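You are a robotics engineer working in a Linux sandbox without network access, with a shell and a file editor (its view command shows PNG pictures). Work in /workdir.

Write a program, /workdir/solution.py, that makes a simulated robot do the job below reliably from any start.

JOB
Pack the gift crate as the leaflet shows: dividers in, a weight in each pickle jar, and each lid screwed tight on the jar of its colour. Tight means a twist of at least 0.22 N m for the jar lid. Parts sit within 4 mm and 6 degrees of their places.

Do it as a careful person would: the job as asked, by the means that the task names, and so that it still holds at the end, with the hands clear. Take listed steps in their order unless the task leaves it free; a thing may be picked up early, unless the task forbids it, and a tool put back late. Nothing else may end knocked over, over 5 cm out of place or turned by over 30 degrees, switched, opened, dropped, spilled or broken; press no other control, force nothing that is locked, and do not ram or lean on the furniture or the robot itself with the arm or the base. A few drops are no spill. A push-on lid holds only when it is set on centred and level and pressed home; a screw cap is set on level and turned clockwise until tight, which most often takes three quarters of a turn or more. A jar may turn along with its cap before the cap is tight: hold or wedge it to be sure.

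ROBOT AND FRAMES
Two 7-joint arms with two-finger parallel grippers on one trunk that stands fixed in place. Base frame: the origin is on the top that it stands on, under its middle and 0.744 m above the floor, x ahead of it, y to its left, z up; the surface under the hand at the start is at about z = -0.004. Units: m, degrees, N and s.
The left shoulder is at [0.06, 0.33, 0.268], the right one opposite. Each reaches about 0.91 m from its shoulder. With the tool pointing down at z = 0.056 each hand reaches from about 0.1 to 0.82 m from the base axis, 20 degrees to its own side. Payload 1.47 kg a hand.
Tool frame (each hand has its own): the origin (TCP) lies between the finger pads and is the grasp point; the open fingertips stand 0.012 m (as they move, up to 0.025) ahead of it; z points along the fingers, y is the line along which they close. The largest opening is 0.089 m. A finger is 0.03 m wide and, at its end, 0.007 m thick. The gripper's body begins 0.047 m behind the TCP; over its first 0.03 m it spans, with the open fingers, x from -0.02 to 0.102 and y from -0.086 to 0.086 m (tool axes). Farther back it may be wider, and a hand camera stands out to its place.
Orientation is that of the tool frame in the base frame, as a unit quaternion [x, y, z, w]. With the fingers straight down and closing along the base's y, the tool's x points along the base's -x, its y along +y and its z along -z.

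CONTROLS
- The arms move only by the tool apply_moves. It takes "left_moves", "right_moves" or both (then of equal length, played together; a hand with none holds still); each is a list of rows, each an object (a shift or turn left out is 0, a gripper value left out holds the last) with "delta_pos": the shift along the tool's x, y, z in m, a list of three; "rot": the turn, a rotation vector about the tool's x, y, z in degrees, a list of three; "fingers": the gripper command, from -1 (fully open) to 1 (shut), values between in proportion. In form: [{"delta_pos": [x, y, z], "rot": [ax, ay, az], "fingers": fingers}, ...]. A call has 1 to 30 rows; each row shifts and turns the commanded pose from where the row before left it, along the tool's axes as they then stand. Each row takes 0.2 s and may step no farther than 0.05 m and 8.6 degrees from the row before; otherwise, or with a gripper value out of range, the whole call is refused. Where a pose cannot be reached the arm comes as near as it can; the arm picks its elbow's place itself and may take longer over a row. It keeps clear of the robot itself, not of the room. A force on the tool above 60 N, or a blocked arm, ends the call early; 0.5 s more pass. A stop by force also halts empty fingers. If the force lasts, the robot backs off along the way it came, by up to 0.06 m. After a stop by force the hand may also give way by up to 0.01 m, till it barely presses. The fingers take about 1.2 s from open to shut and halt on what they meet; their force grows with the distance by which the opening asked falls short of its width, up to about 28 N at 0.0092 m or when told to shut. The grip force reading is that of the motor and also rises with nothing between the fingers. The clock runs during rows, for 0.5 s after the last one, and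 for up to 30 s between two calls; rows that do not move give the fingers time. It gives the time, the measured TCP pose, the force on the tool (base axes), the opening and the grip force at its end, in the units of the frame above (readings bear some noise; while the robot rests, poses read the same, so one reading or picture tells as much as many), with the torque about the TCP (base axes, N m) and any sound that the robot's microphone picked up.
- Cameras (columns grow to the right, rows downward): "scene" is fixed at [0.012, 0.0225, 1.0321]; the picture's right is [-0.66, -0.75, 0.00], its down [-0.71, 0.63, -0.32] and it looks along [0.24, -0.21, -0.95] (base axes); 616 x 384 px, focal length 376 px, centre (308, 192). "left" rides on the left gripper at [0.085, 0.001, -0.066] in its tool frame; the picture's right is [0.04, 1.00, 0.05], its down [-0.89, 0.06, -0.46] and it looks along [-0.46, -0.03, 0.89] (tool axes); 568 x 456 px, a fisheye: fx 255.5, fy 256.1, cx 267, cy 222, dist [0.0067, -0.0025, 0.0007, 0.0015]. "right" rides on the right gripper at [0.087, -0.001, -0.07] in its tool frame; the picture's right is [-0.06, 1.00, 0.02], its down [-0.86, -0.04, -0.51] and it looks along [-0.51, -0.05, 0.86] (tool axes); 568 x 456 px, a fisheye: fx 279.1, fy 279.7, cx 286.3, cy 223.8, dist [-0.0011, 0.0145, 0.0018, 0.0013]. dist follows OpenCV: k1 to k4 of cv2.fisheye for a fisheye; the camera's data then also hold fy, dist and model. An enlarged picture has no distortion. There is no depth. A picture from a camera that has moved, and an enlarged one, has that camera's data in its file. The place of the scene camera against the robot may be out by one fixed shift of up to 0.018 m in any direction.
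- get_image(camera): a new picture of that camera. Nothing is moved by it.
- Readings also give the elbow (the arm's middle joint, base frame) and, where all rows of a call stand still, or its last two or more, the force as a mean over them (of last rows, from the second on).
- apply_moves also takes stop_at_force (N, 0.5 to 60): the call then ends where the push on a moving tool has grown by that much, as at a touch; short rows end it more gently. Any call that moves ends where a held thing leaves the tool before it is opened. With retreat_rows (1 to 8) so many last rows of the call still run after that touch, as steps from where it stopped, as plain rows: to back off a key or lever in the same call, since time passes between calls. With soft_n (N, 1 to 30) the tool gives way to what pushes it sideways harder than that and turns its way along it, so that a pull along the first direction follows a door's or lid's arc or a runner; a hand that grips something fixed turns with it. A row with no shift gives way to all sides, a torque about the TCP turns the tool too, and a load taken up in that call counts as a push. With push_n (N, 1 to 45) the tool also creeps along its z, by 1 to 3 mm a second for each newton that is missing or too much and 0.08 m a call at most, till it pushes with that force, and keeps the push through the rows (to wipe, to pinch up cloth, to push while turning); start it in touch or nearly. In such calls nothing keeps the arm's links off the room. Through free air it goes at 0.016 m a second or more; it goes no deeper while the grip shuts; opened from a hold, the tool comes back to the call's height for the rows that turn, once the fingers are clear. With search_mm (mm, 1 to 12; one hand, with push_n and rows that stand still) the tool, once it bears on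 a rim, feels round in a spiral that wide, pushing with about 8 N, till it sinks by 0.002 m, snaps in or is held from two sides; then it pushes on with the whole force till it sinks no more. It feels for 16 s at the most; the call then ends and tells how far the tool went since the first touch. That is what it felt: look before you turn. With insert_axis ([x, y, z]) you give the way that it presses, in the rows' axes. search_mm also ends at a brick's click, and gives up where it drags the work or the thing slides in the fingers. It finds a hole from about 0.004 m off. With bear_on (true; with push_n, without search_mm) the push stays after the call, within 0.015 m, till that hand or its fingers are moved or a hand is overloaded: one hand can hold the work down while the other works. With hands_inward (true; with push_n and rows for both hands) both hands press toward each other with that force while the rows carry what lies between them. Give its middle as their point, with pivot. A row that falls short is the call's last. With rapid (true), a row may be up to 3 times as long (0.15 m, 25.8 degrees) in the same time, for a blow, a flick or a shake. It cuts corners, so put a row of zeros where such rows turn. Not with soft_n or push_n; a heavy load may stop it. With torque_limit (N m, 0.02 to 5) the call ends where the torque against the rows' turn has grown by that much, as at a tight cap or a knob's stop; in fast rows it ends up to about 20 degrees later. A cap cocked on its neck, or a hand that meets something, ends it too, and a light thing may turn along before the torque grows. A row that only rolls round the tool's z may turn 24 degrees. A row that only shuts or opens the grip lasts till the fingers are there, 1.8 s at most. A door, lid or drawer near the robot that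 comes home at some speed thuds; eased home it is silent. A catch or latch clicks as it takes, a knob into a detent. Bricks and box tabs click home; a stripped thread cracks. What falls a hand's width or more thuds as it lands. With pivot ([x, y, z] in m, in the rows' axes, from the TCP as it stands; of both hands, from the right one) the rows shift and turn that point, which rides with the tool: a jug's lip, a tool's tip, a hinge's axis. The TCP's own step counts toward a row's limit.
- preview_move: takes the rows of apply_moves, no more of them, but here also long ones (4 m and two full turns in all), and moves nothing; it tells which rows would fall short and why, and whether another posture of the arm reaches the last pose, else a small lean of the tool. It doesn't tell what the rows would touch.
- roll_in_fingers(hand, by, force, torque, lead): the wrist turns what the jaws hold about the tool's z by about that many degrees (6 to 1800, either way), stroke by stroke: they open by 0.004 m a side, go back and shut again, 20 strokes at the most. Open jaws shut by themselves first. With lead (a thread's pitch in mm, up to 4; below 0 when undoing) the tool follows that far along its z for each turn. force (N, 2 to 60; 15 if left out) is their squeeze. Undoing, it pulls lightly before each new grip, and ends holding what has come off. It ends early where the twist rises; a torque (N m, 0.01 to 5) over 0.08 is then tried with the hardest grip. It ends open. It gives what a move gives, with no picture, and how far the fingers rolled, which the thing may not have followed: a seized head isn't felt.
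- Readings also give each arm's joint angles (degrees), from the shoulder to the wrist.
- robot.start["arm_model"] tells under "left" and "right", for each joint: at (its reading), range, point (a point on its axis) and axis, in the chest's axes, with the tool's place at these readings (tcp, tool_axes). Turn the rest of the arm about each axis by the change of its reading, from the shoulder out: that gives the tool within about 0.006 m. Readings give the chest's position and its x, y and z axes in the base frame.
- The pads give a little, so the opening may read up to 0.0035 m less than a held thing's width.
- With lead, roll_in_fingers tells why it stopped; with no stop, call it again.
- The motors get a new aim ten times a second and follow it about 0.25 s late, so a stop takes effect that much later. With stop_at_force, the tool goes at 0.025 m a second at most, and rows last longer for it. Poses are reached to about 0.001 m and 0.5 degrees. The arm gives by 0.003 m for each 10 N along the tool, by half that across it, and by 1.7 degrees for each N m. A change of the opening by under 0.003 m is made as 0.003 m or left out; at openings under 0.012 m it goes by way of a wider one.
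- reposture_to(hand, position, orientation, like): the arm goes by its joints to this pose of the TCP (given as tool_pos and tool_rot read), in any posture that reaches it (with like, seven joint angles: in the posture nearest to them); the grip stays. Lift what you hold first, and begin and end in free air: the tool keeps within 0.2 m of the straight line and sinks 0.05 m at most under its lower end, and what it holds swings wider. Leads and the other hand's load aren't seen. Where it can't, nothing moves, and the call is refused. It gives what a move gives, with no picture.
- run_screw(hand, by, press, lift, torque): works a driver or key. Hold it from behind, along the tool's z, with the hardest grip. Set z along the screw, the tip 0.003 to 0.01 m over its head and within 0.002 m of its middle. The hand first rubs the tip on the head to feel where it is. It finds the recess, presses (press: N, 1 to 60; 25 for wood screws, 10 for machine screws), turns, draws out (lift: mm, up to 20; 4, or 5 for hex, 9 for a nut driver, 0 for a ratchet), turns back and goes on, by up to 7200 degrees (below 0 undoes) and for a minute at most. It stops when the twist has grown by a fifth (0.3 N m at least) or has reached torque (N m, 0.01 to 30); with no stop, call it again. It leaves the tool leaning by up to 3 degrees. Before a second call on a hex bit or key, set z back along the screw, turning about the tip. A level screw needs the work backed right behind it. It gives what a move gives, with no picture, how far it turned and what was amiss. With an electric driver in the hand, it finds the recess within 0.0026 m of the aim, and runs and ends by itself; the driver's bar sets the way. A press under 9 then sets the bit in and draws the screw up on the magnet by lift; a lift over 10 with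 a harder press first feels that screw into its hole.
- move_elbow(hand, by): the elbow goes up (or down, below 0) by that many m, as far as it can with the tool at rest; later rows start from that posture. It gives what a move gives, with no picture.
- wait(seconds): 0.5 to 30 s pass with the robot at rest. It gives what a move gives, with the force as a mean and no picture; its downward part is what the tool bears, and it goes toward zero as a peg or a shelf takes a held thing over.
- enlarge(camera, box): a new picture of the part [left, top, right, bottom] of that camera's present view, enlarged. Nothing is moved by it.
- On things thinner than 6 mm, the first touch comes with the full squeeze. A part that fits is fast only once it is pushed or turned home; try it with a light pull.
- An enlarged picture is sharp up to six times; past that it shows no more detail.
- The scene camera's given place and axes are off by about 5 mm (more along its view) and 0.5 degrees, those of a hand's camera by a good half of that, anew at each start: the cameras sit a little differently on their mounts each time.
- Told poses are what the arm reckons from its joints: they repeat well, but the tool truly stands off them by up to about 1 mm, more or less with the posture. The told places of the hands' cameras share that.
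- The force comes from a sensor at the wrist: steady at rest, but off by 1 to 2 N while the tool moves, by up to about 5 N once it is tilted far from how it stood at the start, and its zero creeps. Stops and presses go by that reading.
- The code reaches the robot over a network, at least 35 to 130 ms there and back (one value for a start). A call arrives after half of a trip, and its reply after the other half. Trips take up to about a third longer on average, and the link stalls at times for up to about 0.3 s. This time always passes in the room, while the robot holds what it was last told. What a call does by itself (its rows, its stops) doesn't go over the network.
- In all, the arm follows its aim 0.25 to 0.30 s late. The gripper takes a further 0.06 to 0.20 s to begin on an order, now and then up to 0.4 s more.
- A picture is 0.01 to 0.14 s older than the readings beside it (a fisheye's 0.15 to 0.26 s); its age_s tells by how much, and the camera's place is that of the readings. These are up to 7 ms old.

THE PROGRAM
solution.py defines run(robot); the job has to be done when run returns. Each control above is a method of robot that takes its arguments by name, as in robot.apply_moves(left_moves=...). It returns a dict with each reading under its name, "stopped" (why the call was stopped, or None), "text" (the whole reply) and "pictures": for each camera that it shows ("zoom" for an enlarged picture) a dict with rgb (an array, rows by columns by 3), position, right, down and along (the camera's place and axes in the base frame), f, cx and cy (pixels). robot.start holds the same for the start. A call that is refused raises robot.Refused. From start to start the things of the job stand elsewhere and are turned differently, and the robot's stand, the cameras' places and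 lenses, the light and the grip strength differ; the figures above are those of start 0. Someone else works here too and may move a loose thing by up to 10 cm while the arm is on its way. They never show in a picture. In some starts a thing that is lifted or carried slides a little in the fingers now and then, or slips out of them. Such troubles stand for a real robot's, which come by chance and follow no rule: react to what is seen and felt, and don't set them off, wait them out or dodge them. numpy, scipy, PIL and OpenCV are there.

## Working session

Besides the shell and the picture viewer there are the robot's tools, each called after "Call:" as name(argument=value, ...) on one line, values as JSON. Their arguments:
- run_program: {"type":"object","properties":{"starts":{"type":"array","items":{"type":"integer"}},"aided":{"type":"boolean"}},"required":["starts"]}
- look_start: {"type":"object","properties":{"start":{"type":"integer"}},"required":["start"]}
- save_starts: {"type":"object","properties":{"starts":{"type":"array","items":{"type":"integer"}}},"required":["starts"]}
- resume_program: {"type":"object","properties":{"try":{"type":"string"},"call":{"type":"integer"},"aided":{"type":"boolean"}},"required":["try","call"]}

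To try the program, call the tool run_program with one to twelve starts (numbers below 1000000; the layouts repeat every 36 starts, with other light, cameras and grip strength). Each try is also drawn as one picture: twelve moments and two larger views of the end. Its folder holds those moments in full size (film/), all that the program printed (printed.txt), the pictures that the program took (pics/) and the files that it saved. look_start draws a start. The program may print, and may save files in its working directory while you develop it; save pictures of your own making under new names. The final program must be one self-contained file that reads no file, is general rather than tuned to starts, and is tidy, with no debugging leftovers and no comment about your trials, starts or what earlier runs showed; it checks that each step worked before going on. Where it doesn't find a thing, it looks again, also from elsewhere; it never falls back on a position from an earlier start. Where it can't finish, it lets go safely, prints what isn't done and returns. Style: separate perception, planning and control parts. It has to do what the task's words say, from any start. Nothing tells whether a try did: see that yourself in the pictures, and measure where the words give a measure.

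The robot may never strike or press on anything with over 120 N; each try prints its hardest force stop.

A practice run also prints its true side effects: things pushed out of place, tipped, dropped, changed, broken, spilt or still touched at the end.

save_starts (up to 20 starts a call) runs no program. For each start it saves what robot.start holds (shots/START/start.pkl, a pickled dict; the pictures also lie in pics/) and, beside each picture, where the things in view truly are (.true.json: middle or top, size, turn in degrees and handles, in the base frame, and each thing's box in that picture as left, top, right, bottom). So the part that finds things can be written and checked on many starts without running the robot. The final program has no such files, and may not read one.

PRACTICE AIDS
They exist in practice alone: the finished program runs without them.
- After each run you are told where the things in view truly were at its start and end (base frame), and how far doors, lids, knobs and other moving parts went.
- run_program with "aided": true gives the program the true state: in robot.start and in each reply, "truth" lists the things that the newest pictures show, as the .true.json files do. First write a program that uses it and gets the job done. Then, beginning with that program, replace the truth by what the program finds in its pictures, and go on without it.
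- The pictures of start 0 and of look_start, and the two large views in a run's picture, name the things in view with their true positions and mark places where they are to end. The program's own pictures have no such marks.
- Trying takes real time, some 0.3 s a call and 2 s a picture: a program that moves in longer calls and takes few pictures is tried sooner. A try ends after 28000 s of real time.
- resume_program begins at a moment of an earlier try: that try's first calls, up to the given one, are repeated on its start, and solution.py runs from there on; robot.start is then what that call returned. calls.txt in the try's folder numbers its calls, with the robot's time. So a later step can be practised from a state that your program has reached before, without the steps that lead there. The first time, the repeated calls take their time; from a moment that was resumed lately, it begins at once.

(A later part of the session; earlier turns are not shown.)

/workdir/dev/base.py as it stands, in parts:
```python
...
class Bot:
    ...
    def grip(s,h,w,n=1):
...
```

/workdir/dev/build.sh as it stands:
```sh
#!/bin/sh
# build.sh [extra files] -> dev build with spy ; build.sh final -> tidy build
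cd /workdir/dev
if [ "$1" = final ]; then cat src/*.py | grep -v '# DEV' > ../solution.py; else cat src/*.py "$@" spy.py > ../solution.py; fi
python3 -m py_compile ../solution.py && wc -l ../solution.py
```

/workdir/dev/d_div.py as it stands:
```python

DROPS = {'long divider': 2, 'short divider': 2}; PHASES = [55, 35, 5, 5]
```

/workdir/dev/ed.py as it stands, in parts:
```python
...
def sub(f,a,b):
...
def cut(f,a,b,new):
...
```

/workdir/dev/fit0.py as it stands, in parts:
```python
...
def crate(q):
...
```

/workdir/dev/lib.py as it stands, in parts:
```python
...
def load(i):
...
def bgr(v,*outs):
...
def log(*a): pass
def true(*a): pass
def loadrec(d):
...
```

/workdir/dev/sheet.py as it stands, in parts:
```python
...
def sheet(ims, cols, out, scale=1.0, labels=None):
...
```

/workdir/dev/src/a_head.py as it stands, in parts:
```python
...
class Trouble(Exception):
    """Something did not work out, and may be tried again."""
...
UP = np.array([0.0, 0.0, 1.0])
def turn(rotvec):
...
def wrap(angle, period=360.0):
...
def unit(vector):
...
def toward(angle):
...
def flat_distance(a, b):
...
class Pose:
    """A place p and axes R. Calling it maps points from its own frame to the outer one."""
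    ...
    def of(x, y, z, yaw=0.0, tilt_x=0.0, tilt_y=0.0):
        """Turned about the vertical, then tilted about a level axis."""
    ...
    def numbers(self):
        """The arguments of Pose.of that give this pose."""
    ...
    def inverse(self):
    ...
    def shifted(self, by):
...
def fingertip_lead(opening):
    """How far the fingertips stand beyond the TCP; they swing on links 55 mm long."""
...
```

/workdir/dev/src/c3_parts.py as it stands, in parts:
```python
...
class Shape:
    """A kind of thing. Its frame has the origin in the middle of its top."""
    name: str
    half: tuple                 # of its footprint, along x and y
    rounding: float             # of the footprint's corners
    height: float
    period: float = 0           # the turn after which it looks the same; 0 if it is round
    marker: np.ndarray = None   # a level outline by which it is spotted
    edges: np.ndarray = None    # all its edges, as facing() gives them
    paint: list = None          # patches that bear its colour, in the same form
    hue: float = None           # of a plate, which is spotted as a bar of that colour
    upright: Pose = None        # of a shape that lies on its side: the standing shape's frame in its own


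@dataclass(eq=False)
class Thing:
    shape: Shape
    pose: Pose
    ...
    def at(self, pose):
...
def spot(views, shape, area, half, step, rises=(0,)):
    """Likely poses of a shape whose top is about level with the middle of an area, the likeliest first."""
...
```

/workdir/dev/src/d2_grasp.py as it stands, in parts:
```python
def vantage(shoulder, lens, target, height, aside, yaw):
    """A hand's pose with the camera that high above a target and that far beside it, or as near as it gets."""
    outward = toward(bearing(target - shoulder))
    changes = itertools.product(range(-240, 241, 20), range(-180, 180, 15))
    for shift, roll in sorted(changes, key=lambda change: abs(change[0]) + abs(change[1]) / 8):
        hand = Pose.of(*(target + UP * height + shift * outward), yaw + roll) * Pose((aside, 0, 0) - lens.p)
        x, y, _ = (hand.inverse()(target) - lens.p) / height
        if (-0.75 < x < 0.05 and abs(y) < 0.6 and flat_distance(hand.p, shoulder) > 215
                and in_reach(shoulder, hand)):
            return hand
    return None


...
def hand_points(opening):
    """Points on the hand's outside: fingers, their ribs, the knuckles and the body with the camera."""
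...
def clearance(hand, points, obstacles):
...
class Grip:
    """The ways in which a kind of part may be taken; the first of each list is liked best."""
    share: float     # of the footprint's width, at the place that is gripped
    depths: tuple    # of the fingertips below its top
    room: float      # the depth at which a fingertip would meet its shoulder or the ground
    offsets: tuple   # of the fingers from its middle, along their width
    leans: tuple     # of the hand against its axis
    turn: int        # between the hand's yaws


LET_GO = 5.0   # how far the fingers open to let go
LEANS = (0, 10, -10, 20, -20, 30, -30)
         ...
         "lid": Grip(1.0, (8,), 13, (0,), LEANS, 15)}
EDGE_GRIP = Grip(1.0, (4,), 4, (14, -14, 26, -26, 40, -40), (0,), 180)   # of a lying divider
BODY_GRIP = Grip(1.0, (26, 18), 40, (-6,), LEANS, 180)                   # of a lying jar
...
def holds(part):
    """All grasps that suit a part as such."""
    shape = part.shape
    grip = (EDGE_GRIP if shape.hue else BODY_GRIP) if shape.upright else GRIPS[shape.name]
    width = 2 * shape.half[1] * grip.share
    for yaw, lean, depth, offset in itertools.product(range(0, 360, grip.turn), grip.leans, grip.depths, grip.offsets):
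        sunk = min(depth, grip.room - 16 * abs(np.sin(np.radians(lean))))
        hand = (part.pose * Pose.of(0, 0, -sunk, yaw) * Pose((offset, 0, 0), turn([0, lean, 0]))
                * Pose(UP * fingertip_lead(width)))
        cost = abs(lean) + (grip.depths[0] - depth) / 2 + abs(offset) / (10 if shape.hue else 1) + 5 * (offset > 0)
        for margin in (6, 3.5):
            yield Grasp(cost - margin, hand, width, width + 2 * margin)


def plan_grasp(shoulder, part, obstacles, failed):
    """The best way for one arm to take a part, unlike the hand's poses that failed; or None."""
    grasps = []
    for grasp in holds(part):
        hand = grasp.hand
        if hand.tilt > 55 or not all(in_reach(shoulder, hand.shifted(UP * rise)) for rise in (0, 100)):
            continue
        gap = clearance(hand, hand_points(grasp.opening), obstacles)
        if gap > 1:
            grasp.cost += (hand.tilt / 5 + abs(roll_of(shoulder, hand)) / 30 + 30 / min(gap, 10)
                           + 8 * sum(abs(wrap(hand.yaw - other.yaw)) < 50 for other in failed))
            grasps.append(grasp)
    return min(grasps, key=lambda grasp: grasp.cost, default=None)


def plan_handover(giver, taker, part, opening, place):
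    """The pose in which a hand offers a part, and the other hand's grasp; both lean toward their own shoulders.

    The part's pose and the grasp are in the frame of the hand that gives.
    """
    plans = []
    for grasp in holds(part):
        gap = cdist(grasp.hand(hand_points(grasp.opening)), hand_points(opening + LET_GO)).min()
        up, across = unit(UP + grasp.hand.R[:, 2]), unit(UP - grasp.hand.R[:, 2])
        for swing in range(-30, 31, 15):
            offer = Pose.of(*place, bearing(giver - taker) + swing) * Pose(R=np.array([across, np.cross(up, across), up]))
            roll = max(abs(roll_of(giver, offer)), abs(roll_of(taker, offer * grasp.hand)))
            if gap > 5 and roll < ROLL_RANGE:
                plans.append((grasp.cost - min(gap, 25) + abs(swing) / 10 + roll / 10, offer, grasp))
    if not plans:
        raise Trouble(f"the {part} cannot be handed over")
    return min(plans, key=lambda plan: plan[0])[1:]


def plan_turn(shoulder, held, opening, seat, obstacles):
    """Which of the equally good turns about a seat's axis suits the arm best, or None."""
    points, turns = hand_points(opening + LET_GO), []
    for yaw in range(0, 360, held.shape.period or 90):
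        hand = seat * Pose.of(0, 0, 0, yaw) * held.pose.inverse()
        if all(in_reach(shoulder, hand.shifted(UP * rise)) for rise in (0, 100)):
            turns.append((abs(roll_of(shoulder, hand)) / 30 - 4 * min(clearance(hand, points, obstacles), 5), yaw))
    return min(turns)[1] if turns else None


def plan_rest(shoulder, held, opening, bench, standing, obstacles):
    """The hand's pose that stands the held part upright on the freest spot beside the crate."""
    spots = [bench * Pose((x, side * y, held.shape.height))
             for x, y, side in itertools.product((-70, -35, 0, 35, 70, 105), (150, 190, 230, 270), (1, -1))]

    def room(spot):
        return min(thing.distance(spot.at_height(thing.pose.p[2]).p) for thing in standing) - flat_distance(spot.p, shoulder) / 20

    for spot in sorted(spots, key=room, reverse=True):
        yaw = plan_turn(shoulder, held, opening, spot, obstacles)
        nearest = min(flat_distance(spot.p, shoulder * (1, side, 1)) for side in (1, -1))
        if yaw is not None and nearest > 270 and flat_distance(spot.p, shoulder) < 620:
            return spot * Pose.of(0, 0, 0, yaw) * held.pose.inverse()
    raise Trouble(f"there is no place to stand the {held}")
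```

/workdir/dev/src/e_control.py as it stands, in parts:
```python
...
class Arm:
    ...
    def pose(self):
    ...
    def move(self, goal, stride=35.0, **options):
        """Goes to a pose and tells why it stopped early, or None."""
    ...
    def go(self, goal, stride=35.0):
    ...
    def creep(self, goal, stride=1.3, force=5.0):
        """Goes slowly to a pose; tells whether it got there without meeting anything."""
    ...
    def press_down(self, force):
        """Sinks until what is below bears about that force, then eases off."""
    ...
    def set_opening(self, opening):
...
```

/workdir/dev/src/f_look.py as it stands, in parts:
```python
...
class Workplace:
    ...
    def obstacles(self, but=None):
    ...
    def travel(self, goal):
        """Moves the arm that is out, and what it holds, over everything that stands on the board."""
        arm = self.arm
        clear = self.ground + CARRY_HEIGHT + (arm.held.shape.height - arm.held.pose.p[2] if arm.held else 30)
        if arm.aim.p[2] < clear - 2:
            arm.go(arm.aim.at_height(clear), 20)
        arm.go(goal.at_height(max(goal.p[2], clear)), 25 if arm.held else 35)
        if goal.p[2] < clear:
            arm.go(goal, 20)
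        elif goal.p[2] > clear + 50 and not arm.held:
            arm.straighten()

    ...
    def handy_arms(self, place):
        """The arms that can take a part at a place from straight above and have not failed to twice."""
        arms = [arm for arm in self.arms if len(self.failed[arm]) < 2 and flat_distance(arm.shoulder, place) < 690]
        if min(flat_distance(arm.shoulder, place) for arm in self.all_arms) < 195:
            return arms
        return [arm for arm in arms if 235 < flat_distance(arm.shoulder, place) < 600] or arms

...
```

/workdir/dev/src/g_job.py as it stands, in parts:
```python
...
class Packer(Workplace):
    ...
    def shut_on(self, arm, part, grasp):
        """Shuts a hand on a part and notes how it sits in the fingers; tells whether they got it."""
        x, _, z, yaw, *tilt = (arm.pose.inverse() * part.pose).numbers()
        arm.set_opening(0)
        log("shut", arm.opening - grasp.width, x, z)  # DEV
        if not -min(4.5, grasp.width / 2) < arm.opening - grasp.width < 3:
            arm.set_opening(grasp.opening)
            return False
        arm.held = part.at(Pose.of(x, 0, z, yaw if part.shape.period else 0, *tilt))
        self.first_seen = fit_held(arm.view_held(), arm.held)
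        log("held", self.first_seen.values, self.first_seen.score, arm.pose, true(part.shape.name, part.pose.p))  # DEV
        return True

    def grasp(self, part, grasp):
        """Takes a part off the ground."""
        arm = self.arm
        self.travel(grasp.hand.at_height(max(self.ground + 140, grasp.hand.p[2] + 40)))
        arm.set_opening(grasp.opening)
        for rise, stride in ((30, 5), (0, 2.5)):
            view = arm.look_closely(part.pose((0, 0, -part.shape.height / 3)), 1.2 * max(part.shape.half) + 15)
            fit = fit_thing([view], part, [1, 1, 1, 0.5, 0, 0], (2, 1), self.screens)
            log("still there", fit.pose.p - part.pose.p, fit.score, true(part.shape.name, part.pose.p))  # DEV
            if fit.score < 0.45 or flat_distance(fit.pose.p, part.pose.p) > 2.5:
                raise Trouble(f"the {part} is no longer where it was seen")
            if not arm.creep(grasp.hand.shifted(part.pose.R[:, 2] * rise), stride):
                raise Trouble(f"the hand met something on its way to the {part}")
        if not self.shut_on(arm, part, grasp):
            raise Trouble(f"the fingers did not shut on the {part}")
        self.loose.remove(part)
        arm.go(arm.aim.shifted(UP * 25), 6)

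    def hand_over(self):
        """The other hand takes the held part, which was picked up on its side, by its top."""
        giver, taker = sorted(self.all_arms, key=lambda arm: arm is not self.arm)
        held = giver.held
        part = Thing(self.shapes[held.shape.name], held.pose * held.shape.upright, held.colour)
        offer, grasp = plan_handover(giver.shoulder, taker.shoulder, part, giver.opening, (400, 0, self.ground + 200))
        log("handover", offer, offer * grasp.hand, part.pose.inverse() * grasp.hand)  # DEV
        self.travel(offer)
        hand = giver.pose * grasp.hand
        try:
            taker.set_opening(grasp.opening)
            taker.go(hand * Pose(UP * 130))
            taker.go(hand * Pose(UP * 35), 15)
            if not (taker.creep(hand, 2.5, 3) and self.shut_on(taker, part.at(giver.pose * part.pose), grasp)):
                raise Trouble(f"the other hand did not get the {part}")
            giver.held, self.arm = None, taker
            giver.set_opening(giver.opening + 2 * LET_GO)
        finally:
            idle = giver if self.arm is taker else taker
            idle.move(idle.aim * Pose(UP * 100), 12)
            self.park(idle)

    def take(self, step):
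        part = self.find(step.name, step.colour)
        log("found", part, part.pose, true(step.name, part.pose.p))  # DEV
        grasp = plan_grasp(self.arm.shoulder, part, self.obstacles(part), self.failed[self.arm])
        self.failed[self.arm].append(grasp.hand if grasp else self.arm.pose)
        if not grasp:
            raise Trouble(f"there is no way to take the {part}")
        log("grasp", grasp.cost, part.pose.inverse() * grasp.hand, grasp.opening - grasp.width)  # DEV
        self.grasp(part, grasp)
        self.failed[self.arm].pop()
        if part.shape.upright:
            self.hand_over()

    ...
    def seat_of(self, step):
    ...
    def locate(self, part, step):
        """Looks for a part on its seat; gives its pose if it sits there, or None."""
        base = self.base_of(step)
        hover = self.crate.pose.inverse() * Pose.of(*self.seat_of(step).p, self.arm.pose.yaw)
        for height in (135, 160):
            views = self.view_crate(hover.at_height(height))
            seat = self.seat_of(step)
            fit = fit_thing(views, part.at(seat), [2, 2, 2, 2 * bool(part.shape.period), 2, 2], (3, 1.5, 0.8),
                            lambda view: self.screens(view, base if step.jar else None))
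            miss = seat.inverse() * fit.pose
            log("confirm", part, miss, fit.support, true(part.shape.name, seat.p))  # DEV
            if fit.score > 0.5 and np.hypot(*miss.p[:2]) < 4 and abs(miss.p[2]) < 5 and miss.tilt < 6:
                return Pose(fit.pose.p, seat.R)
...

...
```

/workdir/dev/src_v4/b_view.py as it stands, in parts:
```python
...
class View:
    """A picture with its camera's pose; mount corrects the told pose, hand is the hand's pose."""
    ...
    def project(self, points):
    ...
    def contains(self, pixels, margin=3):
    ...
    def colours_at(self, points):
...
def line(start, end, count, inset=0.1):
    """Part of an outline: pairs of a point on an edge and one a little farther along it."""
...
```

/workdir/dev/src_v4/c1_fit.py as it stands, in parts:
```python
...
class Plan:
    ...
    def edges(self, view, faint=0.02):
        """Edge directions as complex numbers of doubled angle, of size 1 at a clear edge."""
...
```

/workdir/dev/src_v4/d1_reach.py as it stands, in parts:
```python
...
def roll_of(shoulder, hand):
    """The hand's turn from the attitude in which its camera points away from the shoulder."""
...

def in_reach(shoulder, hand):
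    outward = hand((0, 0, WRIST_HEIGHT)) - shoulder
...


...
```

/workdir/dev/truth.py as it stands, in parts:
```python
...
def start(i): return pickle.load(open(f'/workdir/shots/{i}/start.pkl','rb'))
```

```bash
cd /workdir/dev; export OMP_NUM_THREADS=1 OPENBLAS_NUM_THREADS=1; python3 - <<'E'
from lib import *
ims=[];lab=[]
for r,n in ((15,298),(15,383),(2,166),(24,177),(5,165),(5,350),(9,179)):
    S=loadrec(f'026_start{r}')
    c=[c for c in S['calls'] if c[0]=='recognise_fallen' and c[1]==n][0]
    V=S['un'](c[2])[0]
    ims.append(cv2.resize(bgr(V[1])[60:-60,60:-60],(370,370))); lab.append(f'{r}:{n}')
S=loadrec('026_start17'); c=[c for c in S['calls'] if c[0]=='track_crate' and c[1]<=184][-1]; ims.append(cv2.resize(bgr(S['un'](c[2])[0][0]),(370,370))); lab.append(17)
sheet(ims,4,'/tmp/o.png',labels=lab)
E
./lg 026_start15 . 170 318 361 | grep -vE "fallen|STEP|[0-9]  $|not sit"; ./lg 026_start15 '>' 150 326 328;  ./lg 026_start24 '>' 150 371 376
```

```text
320 p86 still there [-0.08 0.16 0.27] 0.76 TRUE short [455. -11.] top 24 yaw 86.0 tilt 90
324 p87 still there [-0.34 -0.46 -0.48] 0.75 TRUE short [455. -11.] top 24 yaw 86.0 tilt 90
327 p87 shut -46.50 13.98 -19.99
328 p87 TROUBLE the fingers did not shut on the short divider
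347 p93 found short divider [431.8 -6.32 24.3 -95.5 -0.38 3.37] TRUE short [432.  -7.] top 24 yaw 84.0 tilt 90
347 p93 grasp 3.93 [-14.0 0.00 19.1 0.00 -0.00 0.00] 12.00
351 p94 still there [0.11 -0.02 -0.03] 0.81 TRUE short [432.  -7.] top 24 yaw 84.0 tilt 90
355 p95 still there [0.36 -0.20 0.05] 0.79 TRUE short [432.  -7.] top 24 yaw 84.0 tilt 90
358 p95 shut 1.60 13.51 -19.71
360 p96 held [14.7 0.14 -19.0 -0.07 0.65 -0.28] 0.86 [434.6 7.70 43.9 -95.2 -0.34 3.26] TRUE short [432.  -7.] top 24 yaw 85.0 tilt 90
361 p96   > r 7  [434.2 7.80 69.4] F [-0.40 -0.50 -0.20] M [0.09 -0.04 0.01] w 34.00 row 7: the held thing left the tool 
361 p96 TROUBLE the short divider slipped out of the fingers
361 p96 SLIP the short divider slipped out of the fingers [431.9 -5.72 49.8 -95.5 0.02 3.27]
326 p87   > r 2 {sf: 5.0} [455.5 -24.4 44.0] F [0.00 -0.50 0.20] M [0.10 0.02 0.02] w 58.30  
327 p87   > r 3  [455.1 -24.7 43.3] F [-0.20 -0.60 -0.20] M [0.12 -0.01 0.02] w 0.00  
328 p87   > r 3  [455.3 -24.5 43.9] F [0.40 -0.90 1.00] M [0.11 0.04 0.03] w 58.30  
371 p108   > r 1  [291.3 -134.0 259.9] F [0.20 -0.10 0.30] M [-0.02 0.04 0.02] w 0.00  
372 p108   > r 20  [304.0 -620.6 279.7] F [-0.10 -0.20 -0.30] M [0.00 -0.01 0.02] w 0.00  
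373 p108   > r repos 0 {'hand': 'right'} [304.1 -620.5 278.9] F [0.10 -0.10 0.20] M [-0.01 0.01 0.01] w 0.00  
374 p108   > l 30  [261.5 -108.2 188.9] F [0.70 0.20 -0.20] M [-0.01 0.10 0.01] w 88.80  
375 p108   > l 6  [158.7 -153.6 179.3] F [0.60 0.10 -0.10] M [-0.02 0.09 0.01] w 88.80  
376 p108   > l 9  [158.0 -153.3 177.9] F [-0.10 0.10 -0.30] M [-0.01 -0.03 0.01] w 88.80  
```

View /tmp/o.png

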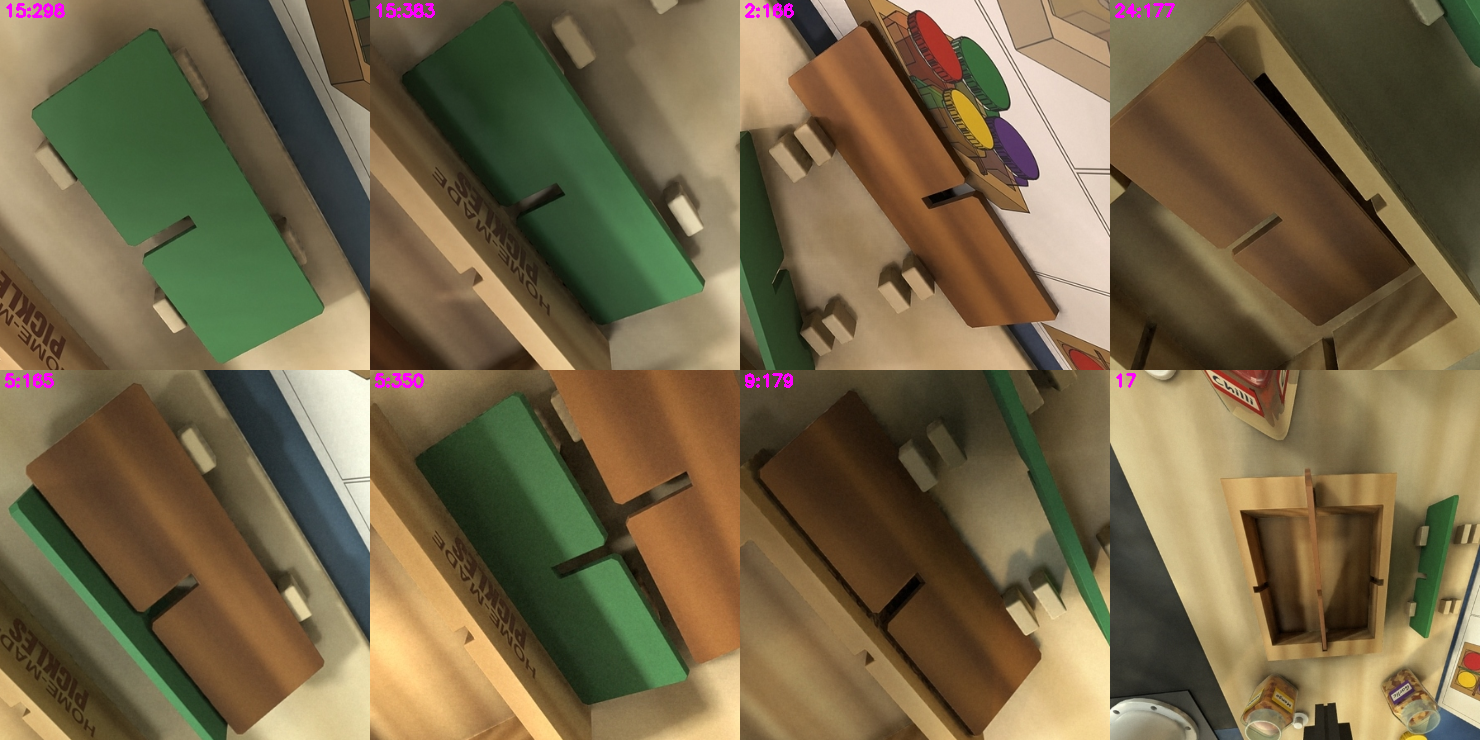

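```bash
cd /workdir/dev; export OMP_NUM_THREADS=1 OPENBLAS_NUM_THREADS=1; python3 - <<'E'
from ed import *
f='d2_grasp.py'
sub(f,'''    turn: int        # between the hand's yaws
''','''    turn: int        # between the hand's yaws
    cants: tuple = (0,)   # of the line along which the fingers close
''')
sub(f,"Grip(1.0, (4,), 4, (14, -14, 26, -26, 40, -40), (0,), 180)   #","Grip(1.0, (4, 2), 4, (14, -14, 30, -30, 48, -48), (0,), 180, LEANS)   #")
cut(f,"    width = 2 * shape.half[1] * grip.share","        for margin in","""    for yaw, lean, cant, depth, offset in itertools.product(range(0, 360, grip.turn), grip.leans, grip.cants,
                                                            grip.depths, grip.offsets):
        width, slope, _ = 2 * shape.half[1] * grip.share * abs(toward(cant))
        sunk = min(depth, grip.room - 16 * abs(np.sin(np.radians(lean))))
        hand = (part.pose * Pose.of(0, 0, -sunk, yaw) * Pose((offset, 0, 0), turn([cant, lean, 0]))
                * Pose(UP * (fingertip_lead(width) - slope / 2)))
        cost = (abs(lean) + abs(cant) + (grip.depths[0] - depth) / 2 + abs(offset) / (10 if shape.hue else 1)
                + 5 * (offset > 0))
""")
sub(f,'''                           + 8 * sum(abs(wrap(hand.yaw - other.yaw)) < 50 for other in failed))''','''                           + 8 * sum(abs(wrap(hand.yaw - other.yaw)) < 50 for other in failed)
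                           + 8 * sum(flat_distance(hand.p, other.p) < 10 for other in failed))''')
sub(f,'''def plan_handover(''','''def plan_drags(shoulder, plate, obstacles):
    """Ways to drag a lying plate to where it can be gripped: each the hand's pose on its face and a shift."""
    outline, drags = plate.pose(plate.shape.marker[:, 0]), []
    for way, yaw in itertools.product((0, 180, 90, 270), (0, 180)):
        hand = Pose.of(*plate.pose.p, plate.pose.yaw + yaw).shifted(UP * fingertip_lead(0))
        for length in range(10, 101, 10):
            shift = length * toward(plate.pose.yaw + way)
            if (clearance(Pose(shift + 3 * UP), outline, obstacles) < -3 or not in_reach(shoulder, hand.shifted(shift))
                    or clearance(hand.shifted(shift), hand_points(0), obstacles) < 1):
                break
            if plan_grasp(shoulder, plate.at(plate.pose.shifted(shift - 8 * unit(shift))), obstacles, []):
                drags.append((hand, shift))
                break
    return drags


def plan_handover(''')
sub(f,"range(0, 360, held.shape.period or 90)","range(0, 360, held.shape.period % 360 or 90)")
sub(f,'''        nearest = min(flat_distance(spot.p, shoulder * (1, side, 1)) for side in (1, -1))
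        if yaw is not None and nearest > 270''','''        if yaw is not None and from_shoulders(shoulder, spot.p) > 270''')
f='d1_reach.py'
sub(f,'def in_reach(','''def from_shoulders(shoulder, point):
    """A point's level distance from a shoulder or from the opposite one, whichever is nearer."""
    return flat_distance(abs(shoulder), (point[0], abs(point[1])))


def in_reach(''')
sub(f,"flat_distance(hand.p, shoulder) > 215","from_shoulders(shoulder, hand.p) > 215")
sub('f_look.py',"min(flat_distance(arm.shoulder, place) for arm in self.all_arms) < 195","from_shoulders(self.arm.shoulder, place) < 195")
f='g_job.py'
sub(f,'''        x, _, z, yaw, *tilt = (arm.pose.inverse() * part.pose).numbers()
        arm.set_opening(0)
''','''        arm.set_opening(0)
        x, _, z, yaw, *tilt = (arm.pose.inverse() * part.pose).numbers()
''')
sub(f,'''            if not arm.creep(grasp.hand.shifted(part.pose.R[:, 2] * rise), stride):
                raise Trouble(f"the hand met something on its way to the {part}")
''','''            goal = grasp.hand.shifted(along_pads * rise)
            if not arm.creep(goal, stride) and arm.pose.p[2] > goal.p[2] + 2:
                raise Trouble(f"the hand met something on its way to the {part}")
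        if part.shape.flat:
            arm.press_down(3)
''')
sub(f,'''        arm = self.arm
        self.travel(grasp.hand.at''','''        arm, closing = self.arm, grasp.hand.R[:, 1]
        along_pads = unit(UP - closing * closing[2])
        self.travel(grasp.hand.at''')
sub(f,'''        if not grasp:
            raise''','''        if not grasp:
            if part.shape.flat:
                self.drag_free(part)
            raise''')
sub(f,'''    def hand_over(''','''    def drag_free(self, plate):
        """Drags a lying plate with the fingertips away from what keeps the fingers from its edges."""
        arm = self.arm
        drags = plan_drags(arm.shoulder, plate, self.obstacles(plate))
        if drags:
            hand, shift = drags[(len(self.failed[arm]) - 1) % len(drags)]
            log("drag", hand, shift, len(drags))  # DEV
            self.travel(hand.shifted(UP * 30))
            arm.set_opening(0)
            arm.creep(hand, 2.5, 3)
            arm.move(arm.aim.shifted(shift), 4, push_n=4)
            arm.go(arm.aim.shifted(UP * 25), 5)
            plate.pose = plate.pose.shifted(shift)

    def hand_over(''')
sub(f,'''        held = giver.held
''','''        held = giver.held
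        if held.shape.flat and held.pose.tilt > 15:
            raise Trouble(f"the {held} has to be laid flat first")
''')
sub(f,'''        hover = self.crate.pose.inverse() * Pose.of(*self.seat_of(step).p, self.arm.pose.yaw)
''','''        askew = np.copysign(40, roll_of(self.arm.shoulder, self.arm.pose)) if part.shape.hue else 0
        hover = self.crate.pose.inverse() * Pose.of(*self.seat_of(step).p, self.arm.pose.yaw - askew)
''')
sub('c3_parts.py','''the standing shape's frame in its own
''','''the standing shape's frame in its own

    @property
    def flat(self):
        return self.height < 6
''')
sub('d2_grasp.py','''    for way, yaw in itertools.product((0, 180, 90, 270), (0, 180)):''','''    for yaw, way in itertools.product((0, 180), (0, 180, 90, 270)):''')
E
cat >> lib.py <<'E'
def state(run,n):
    import io,zlib,base64
    S=pickle.load(open(f'/workdir/runs/{run}/rec.pkl','rb'))['states']; n=min(k for k in S if k>=n)
    u=pickle.Unpickler(io.BytesIO(zlib.decompress(base64.b64decode(S[n][1])))); u.persistent_load=lambda k: globals().get(k)
    return n,u.load()
E
python3 - <<'E'
from lib import *
import time
for r,n in ((15,298),(15,383),(2,166),(24,177),(5,165),(5,350),(9,179)):
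    k,p=state(f'026_start{r}',n); part=p.loose[-1]; t=time.time()
    g=plan_grasp(p.arm.shoulder,part,p.obstacles(part),[])
    print(r,k,part,g and ((part.pose.inverse()*g.hand).numbers().round(),round(g.hand.tilt),g.opening-g.width), [(round(h.yaw),s[:2].round().tolist()) for h,s in plan_drags(p.arm.shoulder,part,p.obstacles(part))] if not g else '', '%.1fs'%(time.time()-t))
E
cat ../runs/02[13]*/log.txt | grep " confirm " | sed -E 's/.* confirm (red |green |yellow |purple )?([a-z ]+) \[[^]]*\] \[([^]]*)\].*/\2 \3/' | awk '{n=$1; a=$(NF-1); b=$NF; m=a<b?a:b; if(!(n in lo)||m<lo[n])lo[n]=m; s[n]+=m; c[n]++} END {for(n in lo) print n, lo[n], s[n]/c[n]}'; ./lg 023_start176 . 220 74 84
```

```text
15 298 short divider (array([ 14.,   0.,  19., 180.,  -0.,  -0.]), 3, np.float64(12.0))  0.3s
15 383 short divider None [(87, [30.0, -2.0])] 5.5s
2 166 long divider None [(-99, [-39.0, 7.0]), (81, [-39.0, 7.0])] 13.7s
24 177 long divider None [(82, [-20.0, 3.0]), (-98, [-20.0, 3.0])] 2.6s
5 165 long divider (array([ 14.,   3.,  17., 180., -10.,   0.]), 14, np.float64(12.0))  0.3s
5 350 short divider None [(94, [-4.0, 60.0]), (-86, [-4.0, 60.0])] 8.5s
9 179 long divider None [] 8.9s
jar 0.43 0.718
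weight 0.44 0.760964
lid 0.53 0.78013
short 0.44 0.894545
long 0.57 0.879091
75 p21 order 0.24 [0, 3, 2, 1]
76 p21   > r 1  [475.8 82.1 350.0] F [0.00 0.50 0.30] M [-0.05 0.02 -0.03] w 88.70  
77 p21   > r 30  [425.0 -539.6 295.6] F [-0.20 0.10 0.10] M [-0.01 -0.04 0.01] w 88.70 row 26: the arm was blocked ['the right forearm leant on something, up to 16 N', 'stops so far: 1']
77 p21 TROUBLE the right arm did not get to [ 304. -621.  280.]: row 26: the arm was blocked; the commanded pose is now the measured one
78 p21   > l 1  [304.5 621.5 280.0] F [0.10 -0.20 -0.10] M [0.03 0.01 0.00] w 88.70  ['the right forearm leant on something, up to 8 N', 'stops so far: 1']
79 p21   > l 1  [304.5 621.5 280.0] F [0.10 -0.10 -0.20] M [0.02 0.01 0.00] w 88.70  ['the right forearm leant on something, up to 8 N', 'stops so far: 1']
80 p21   > r 1  [424.8 -539.8 295.4] F [-0.30 0.10 0.20] M [-0.02 -0.05 0.00] w 88.70  ['the right forearm leant on something, up to 8 N', 'stops so far: 1']
81 p21   > r 7  [409.1 -546.8 291.9] F [-0.10 0.30 0.00] M [-0.05 -0.02 0.00] w 88.70 row 4: the arm was blocked (forearm on something outside) ['the right forearm leant on something, up to 65 N', 'hardest press of base,
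81 p21 TROUBLE the right arm did not get to [ 304. -621.  280.]: row 4: the arm was blocked (forearm on something outside); the commanded pose is now the measured one
82 p21   > l 1  [304.4 621.7 280.0] F [0.20 -0.40 -0.10] M [0.05 0.02 0.01] w 88.70  ['hardest press of base, trunk or arm so far: 63 N', 'stops so far: 2']
83 p21   > l 1  [304.3 621.7 280.0] F [0.10 -0.30 -0.10] M [0.05 0.01 0.01] w 88.70  ['hardest press of base, trunk or arm so far: 63 N', 'stops so far: 2']
84 p21   > r 1  [409.1 -546.7 291.9] F [0.00 0.40 0.10] M [-0.06 -0.01 0.00] w 88.70  ['hardest press of base, trunk or arm so far: 63 N', 'stops so far: 2']Traceback (most recent call last):
  File "<stdin>", line 46, in <module>
  File "/workdir/dev/ed.py", line 3, in sub
    s=open(_p(f)).read(); assert s.count(a)>=1,(f,a); open(_p(f),'w').write(s.replace(a,b))
                                 ^^^^^^^^^^^^^
AssertionError: ('d1_reach.py', 'flat_distance(hand.p, shoulder) > 215')
```

```bash
cd /workdir/dev; grep -n "215" src/d1_reach.py src/d2_grasp.py; grep -c "leant\|blocked" ../runs/*/log.txt | grep -v ":0"; ./lg 023_start176 '>' 130 60 90 | cut -c1-70; ls ../runs/023_start176 ../runs/023_start176/film; sed -n 76,77p ../runs/023_start176/calls.txt | cut -c1-300
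```

```text
src/d2_grasp.py:8:        if (-0.75 < x < 0.05 and abs(y) < 0.6 and flat_distance(hand.p, shoulder) > 215
../runs/023_start176/log.txt:7
61 p15   > r 6  [433.0 111.8 152.4] F [-0.20 0.30 0.50] M [-0.03 -0.06
64 p16   > r 18  [488.0 150.9 349.6] F [0.10 0.20 -0.20] M [-0.04 0.00
67 p17   > r 5  [475.7 82.0 349.9] F [0.20 0.20 0.20] M [-0.03 0.05 -0
76 p21   > r 1  [475.8 82.1 350.0] F [0.00 0.50 0.30] M [-0.05 0.02 -0
77 p21   > r 30  [425.0 -539.6 295.6] F [-0.20 0.10 0.10] M [-0.01 -0.
78 p21   > l 1  [304.5 621.5 280.0] F [0.10 -0.20 -0.10] M [0.03 0.01 
79 p21   > l 1  [304.5 621.5 280.0] F [0.10 -0.10 -0.20] M [0.02 0.01 
80 p21   > r 1  [424.8 -539.8 295.4] F [-0.30 0.10 0.20] M [-0.02 -0.0
81 p21   > r 7  [409.1 -546.8 291.9] F [-0.10 0.30 0.00] M [-0.05 -0.0
82 p21   > l 1  [304.4 621.7 280.0] F [0.20 -0.40 -0.10] M [0.05 0.02 
83 p21   > l 1  [304.3 621.7 280.0] F [0.10 -0.30 -0.10] M [0.05 0.01 
84 p21   > r 1  [409.1 -546.7 291.9] F [0.00 0.40 0.10] M [-0.06 -0.01
85 p21   > r 6  [303.7 -621.0 280.5] F [0.20 0.00 0.30] M [0.01 0.03 0
86 p21   > r repos 0 {'hand': 'right'} [303.8 -621.4 280.5] F [0.40 0.
87 p21   > r 19  [343.7 -103.0 314.4] F [0.00 0.50 0.30] M [-0.06 -0.0
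90 p22   > r 1  [344.1 -103.3 314.2] F [-0.20 0.60 0.50] M [-0.08 -0.0
../runs/023_start176:
calls.txt
film
film.png
log.txt
pics
printed.txt
rec.pkl
solution.py

../runs/023_start176/film:
00_0s.png
01_53s.png
02_105s.png
03_174s.png
04_279s.png
05_446s.png
06_612s.png
07_801s.png
08_989s.png
09_1221s.png
10_1503s.png
11_1799s.png
76 122.5 s apply_moves
77 128.1 s apply_moves
```

View /workdir/runs/023_start176/film.png

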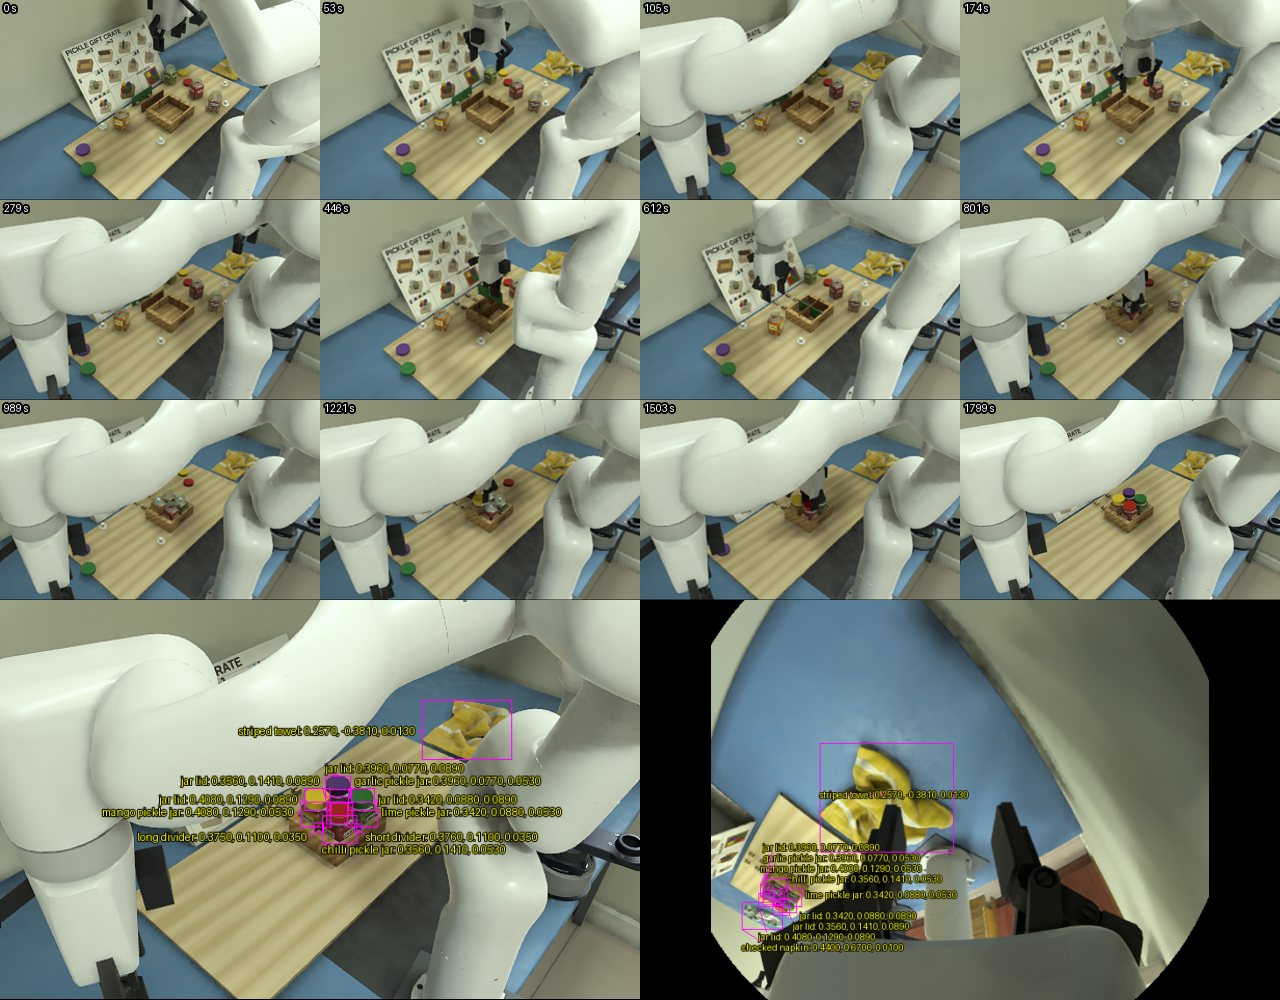

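```bash
cd /workdir/dev; export OMP_NUM_THREADS=1; python3 - <<'E'
from lib import *
import json
Y={}
for i in range(36):
    for f in glob.glob(f'/workdir/shots/{i}/pics/*.true.json'):
        d=json.load(open(f)); d=d if isinstance(d,list) else d['things']
        for t in d:
            if t['name']=='gift crate': Y[i]=(round(t['centre'][0]*1e3),round(t['centre'][1]*1e3),round(t['yaw']+90))
print(sorted(Y.items(),key=lambda k:k[1][1]))
o=sorted(Y,key=lambda k:Y[k][1]); ims=[]
for i in o[:2]+o[-4:]:
    s=pickle.load(open(f'/workdir/shots/{i}/start.pkl','rb')); v=View(s['pictures']['scene'],Pose(),Pose())
    xs=np.arange(1000,-400,-5.); ys=np.arange(1300,-1300,-5.)
    P=np.stack([*np.meshgrid(xs,ys,indexing='ij'),np.zeros((len(xs),len(ys)))],-1)
    im=(v.colours_at(P)*v.contains(v.project(P))[...,None])[...,::-1].astype(np.uint8).copy()
    for y in (-800,-600,600,800): cv2.line(im,((1300-y)//5,0),((1300-y)//5,279),(0,0,255),1)
    cv2.line(im,(0,200),(519,200),(0,0,255),1)
    ims.append(im)
sheet(ims,3,'/tmp/o.png',labels=o[:2]+o[-4:])
E
```

```text
[(35, (402, -405, 11)), (21, (407, -397, 14)), (34, (331, -153, -10)), (0, (337, -139, -6)), (17, (357, -131, -2)), (24, (341, -108, -7)), (3, (314, -98, 2)), (26, (340, -67, -8)), (13, (343, -64, 2)), (4, (310, -46, -5)), (1, (339, -36, -11)), (18, (333, -22, -2)), (27, (337, -16, -9)), (10, (328, -15, -6)), (22, (351, -15, -11)), (7, (370, -14, 4)), (20, (315, -7, 3)), (16, (324, -3, -7)), (15, (323, 3, -4)), (6, (324, 9, -1)), (23, (370, 12, -7)), (25, (345, 14, 7)), (5, (350, 15, 4)), (30, (360, 23, 4)), (14, (331, 25, 7)), (19, (350, 31, 10)), (12, (362, 55, 9)), (9, (330, 60, 2)), (2, (341, 67, -10)), (8, (326, 81, 5)), (29, (352, 81, -11)), (28, (339, 85, 12)), (33, (343, 86, -9)), (31, (339, 96, 3)), (32, (371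, 107, -10)), (11, (295, 110, -5))]
```

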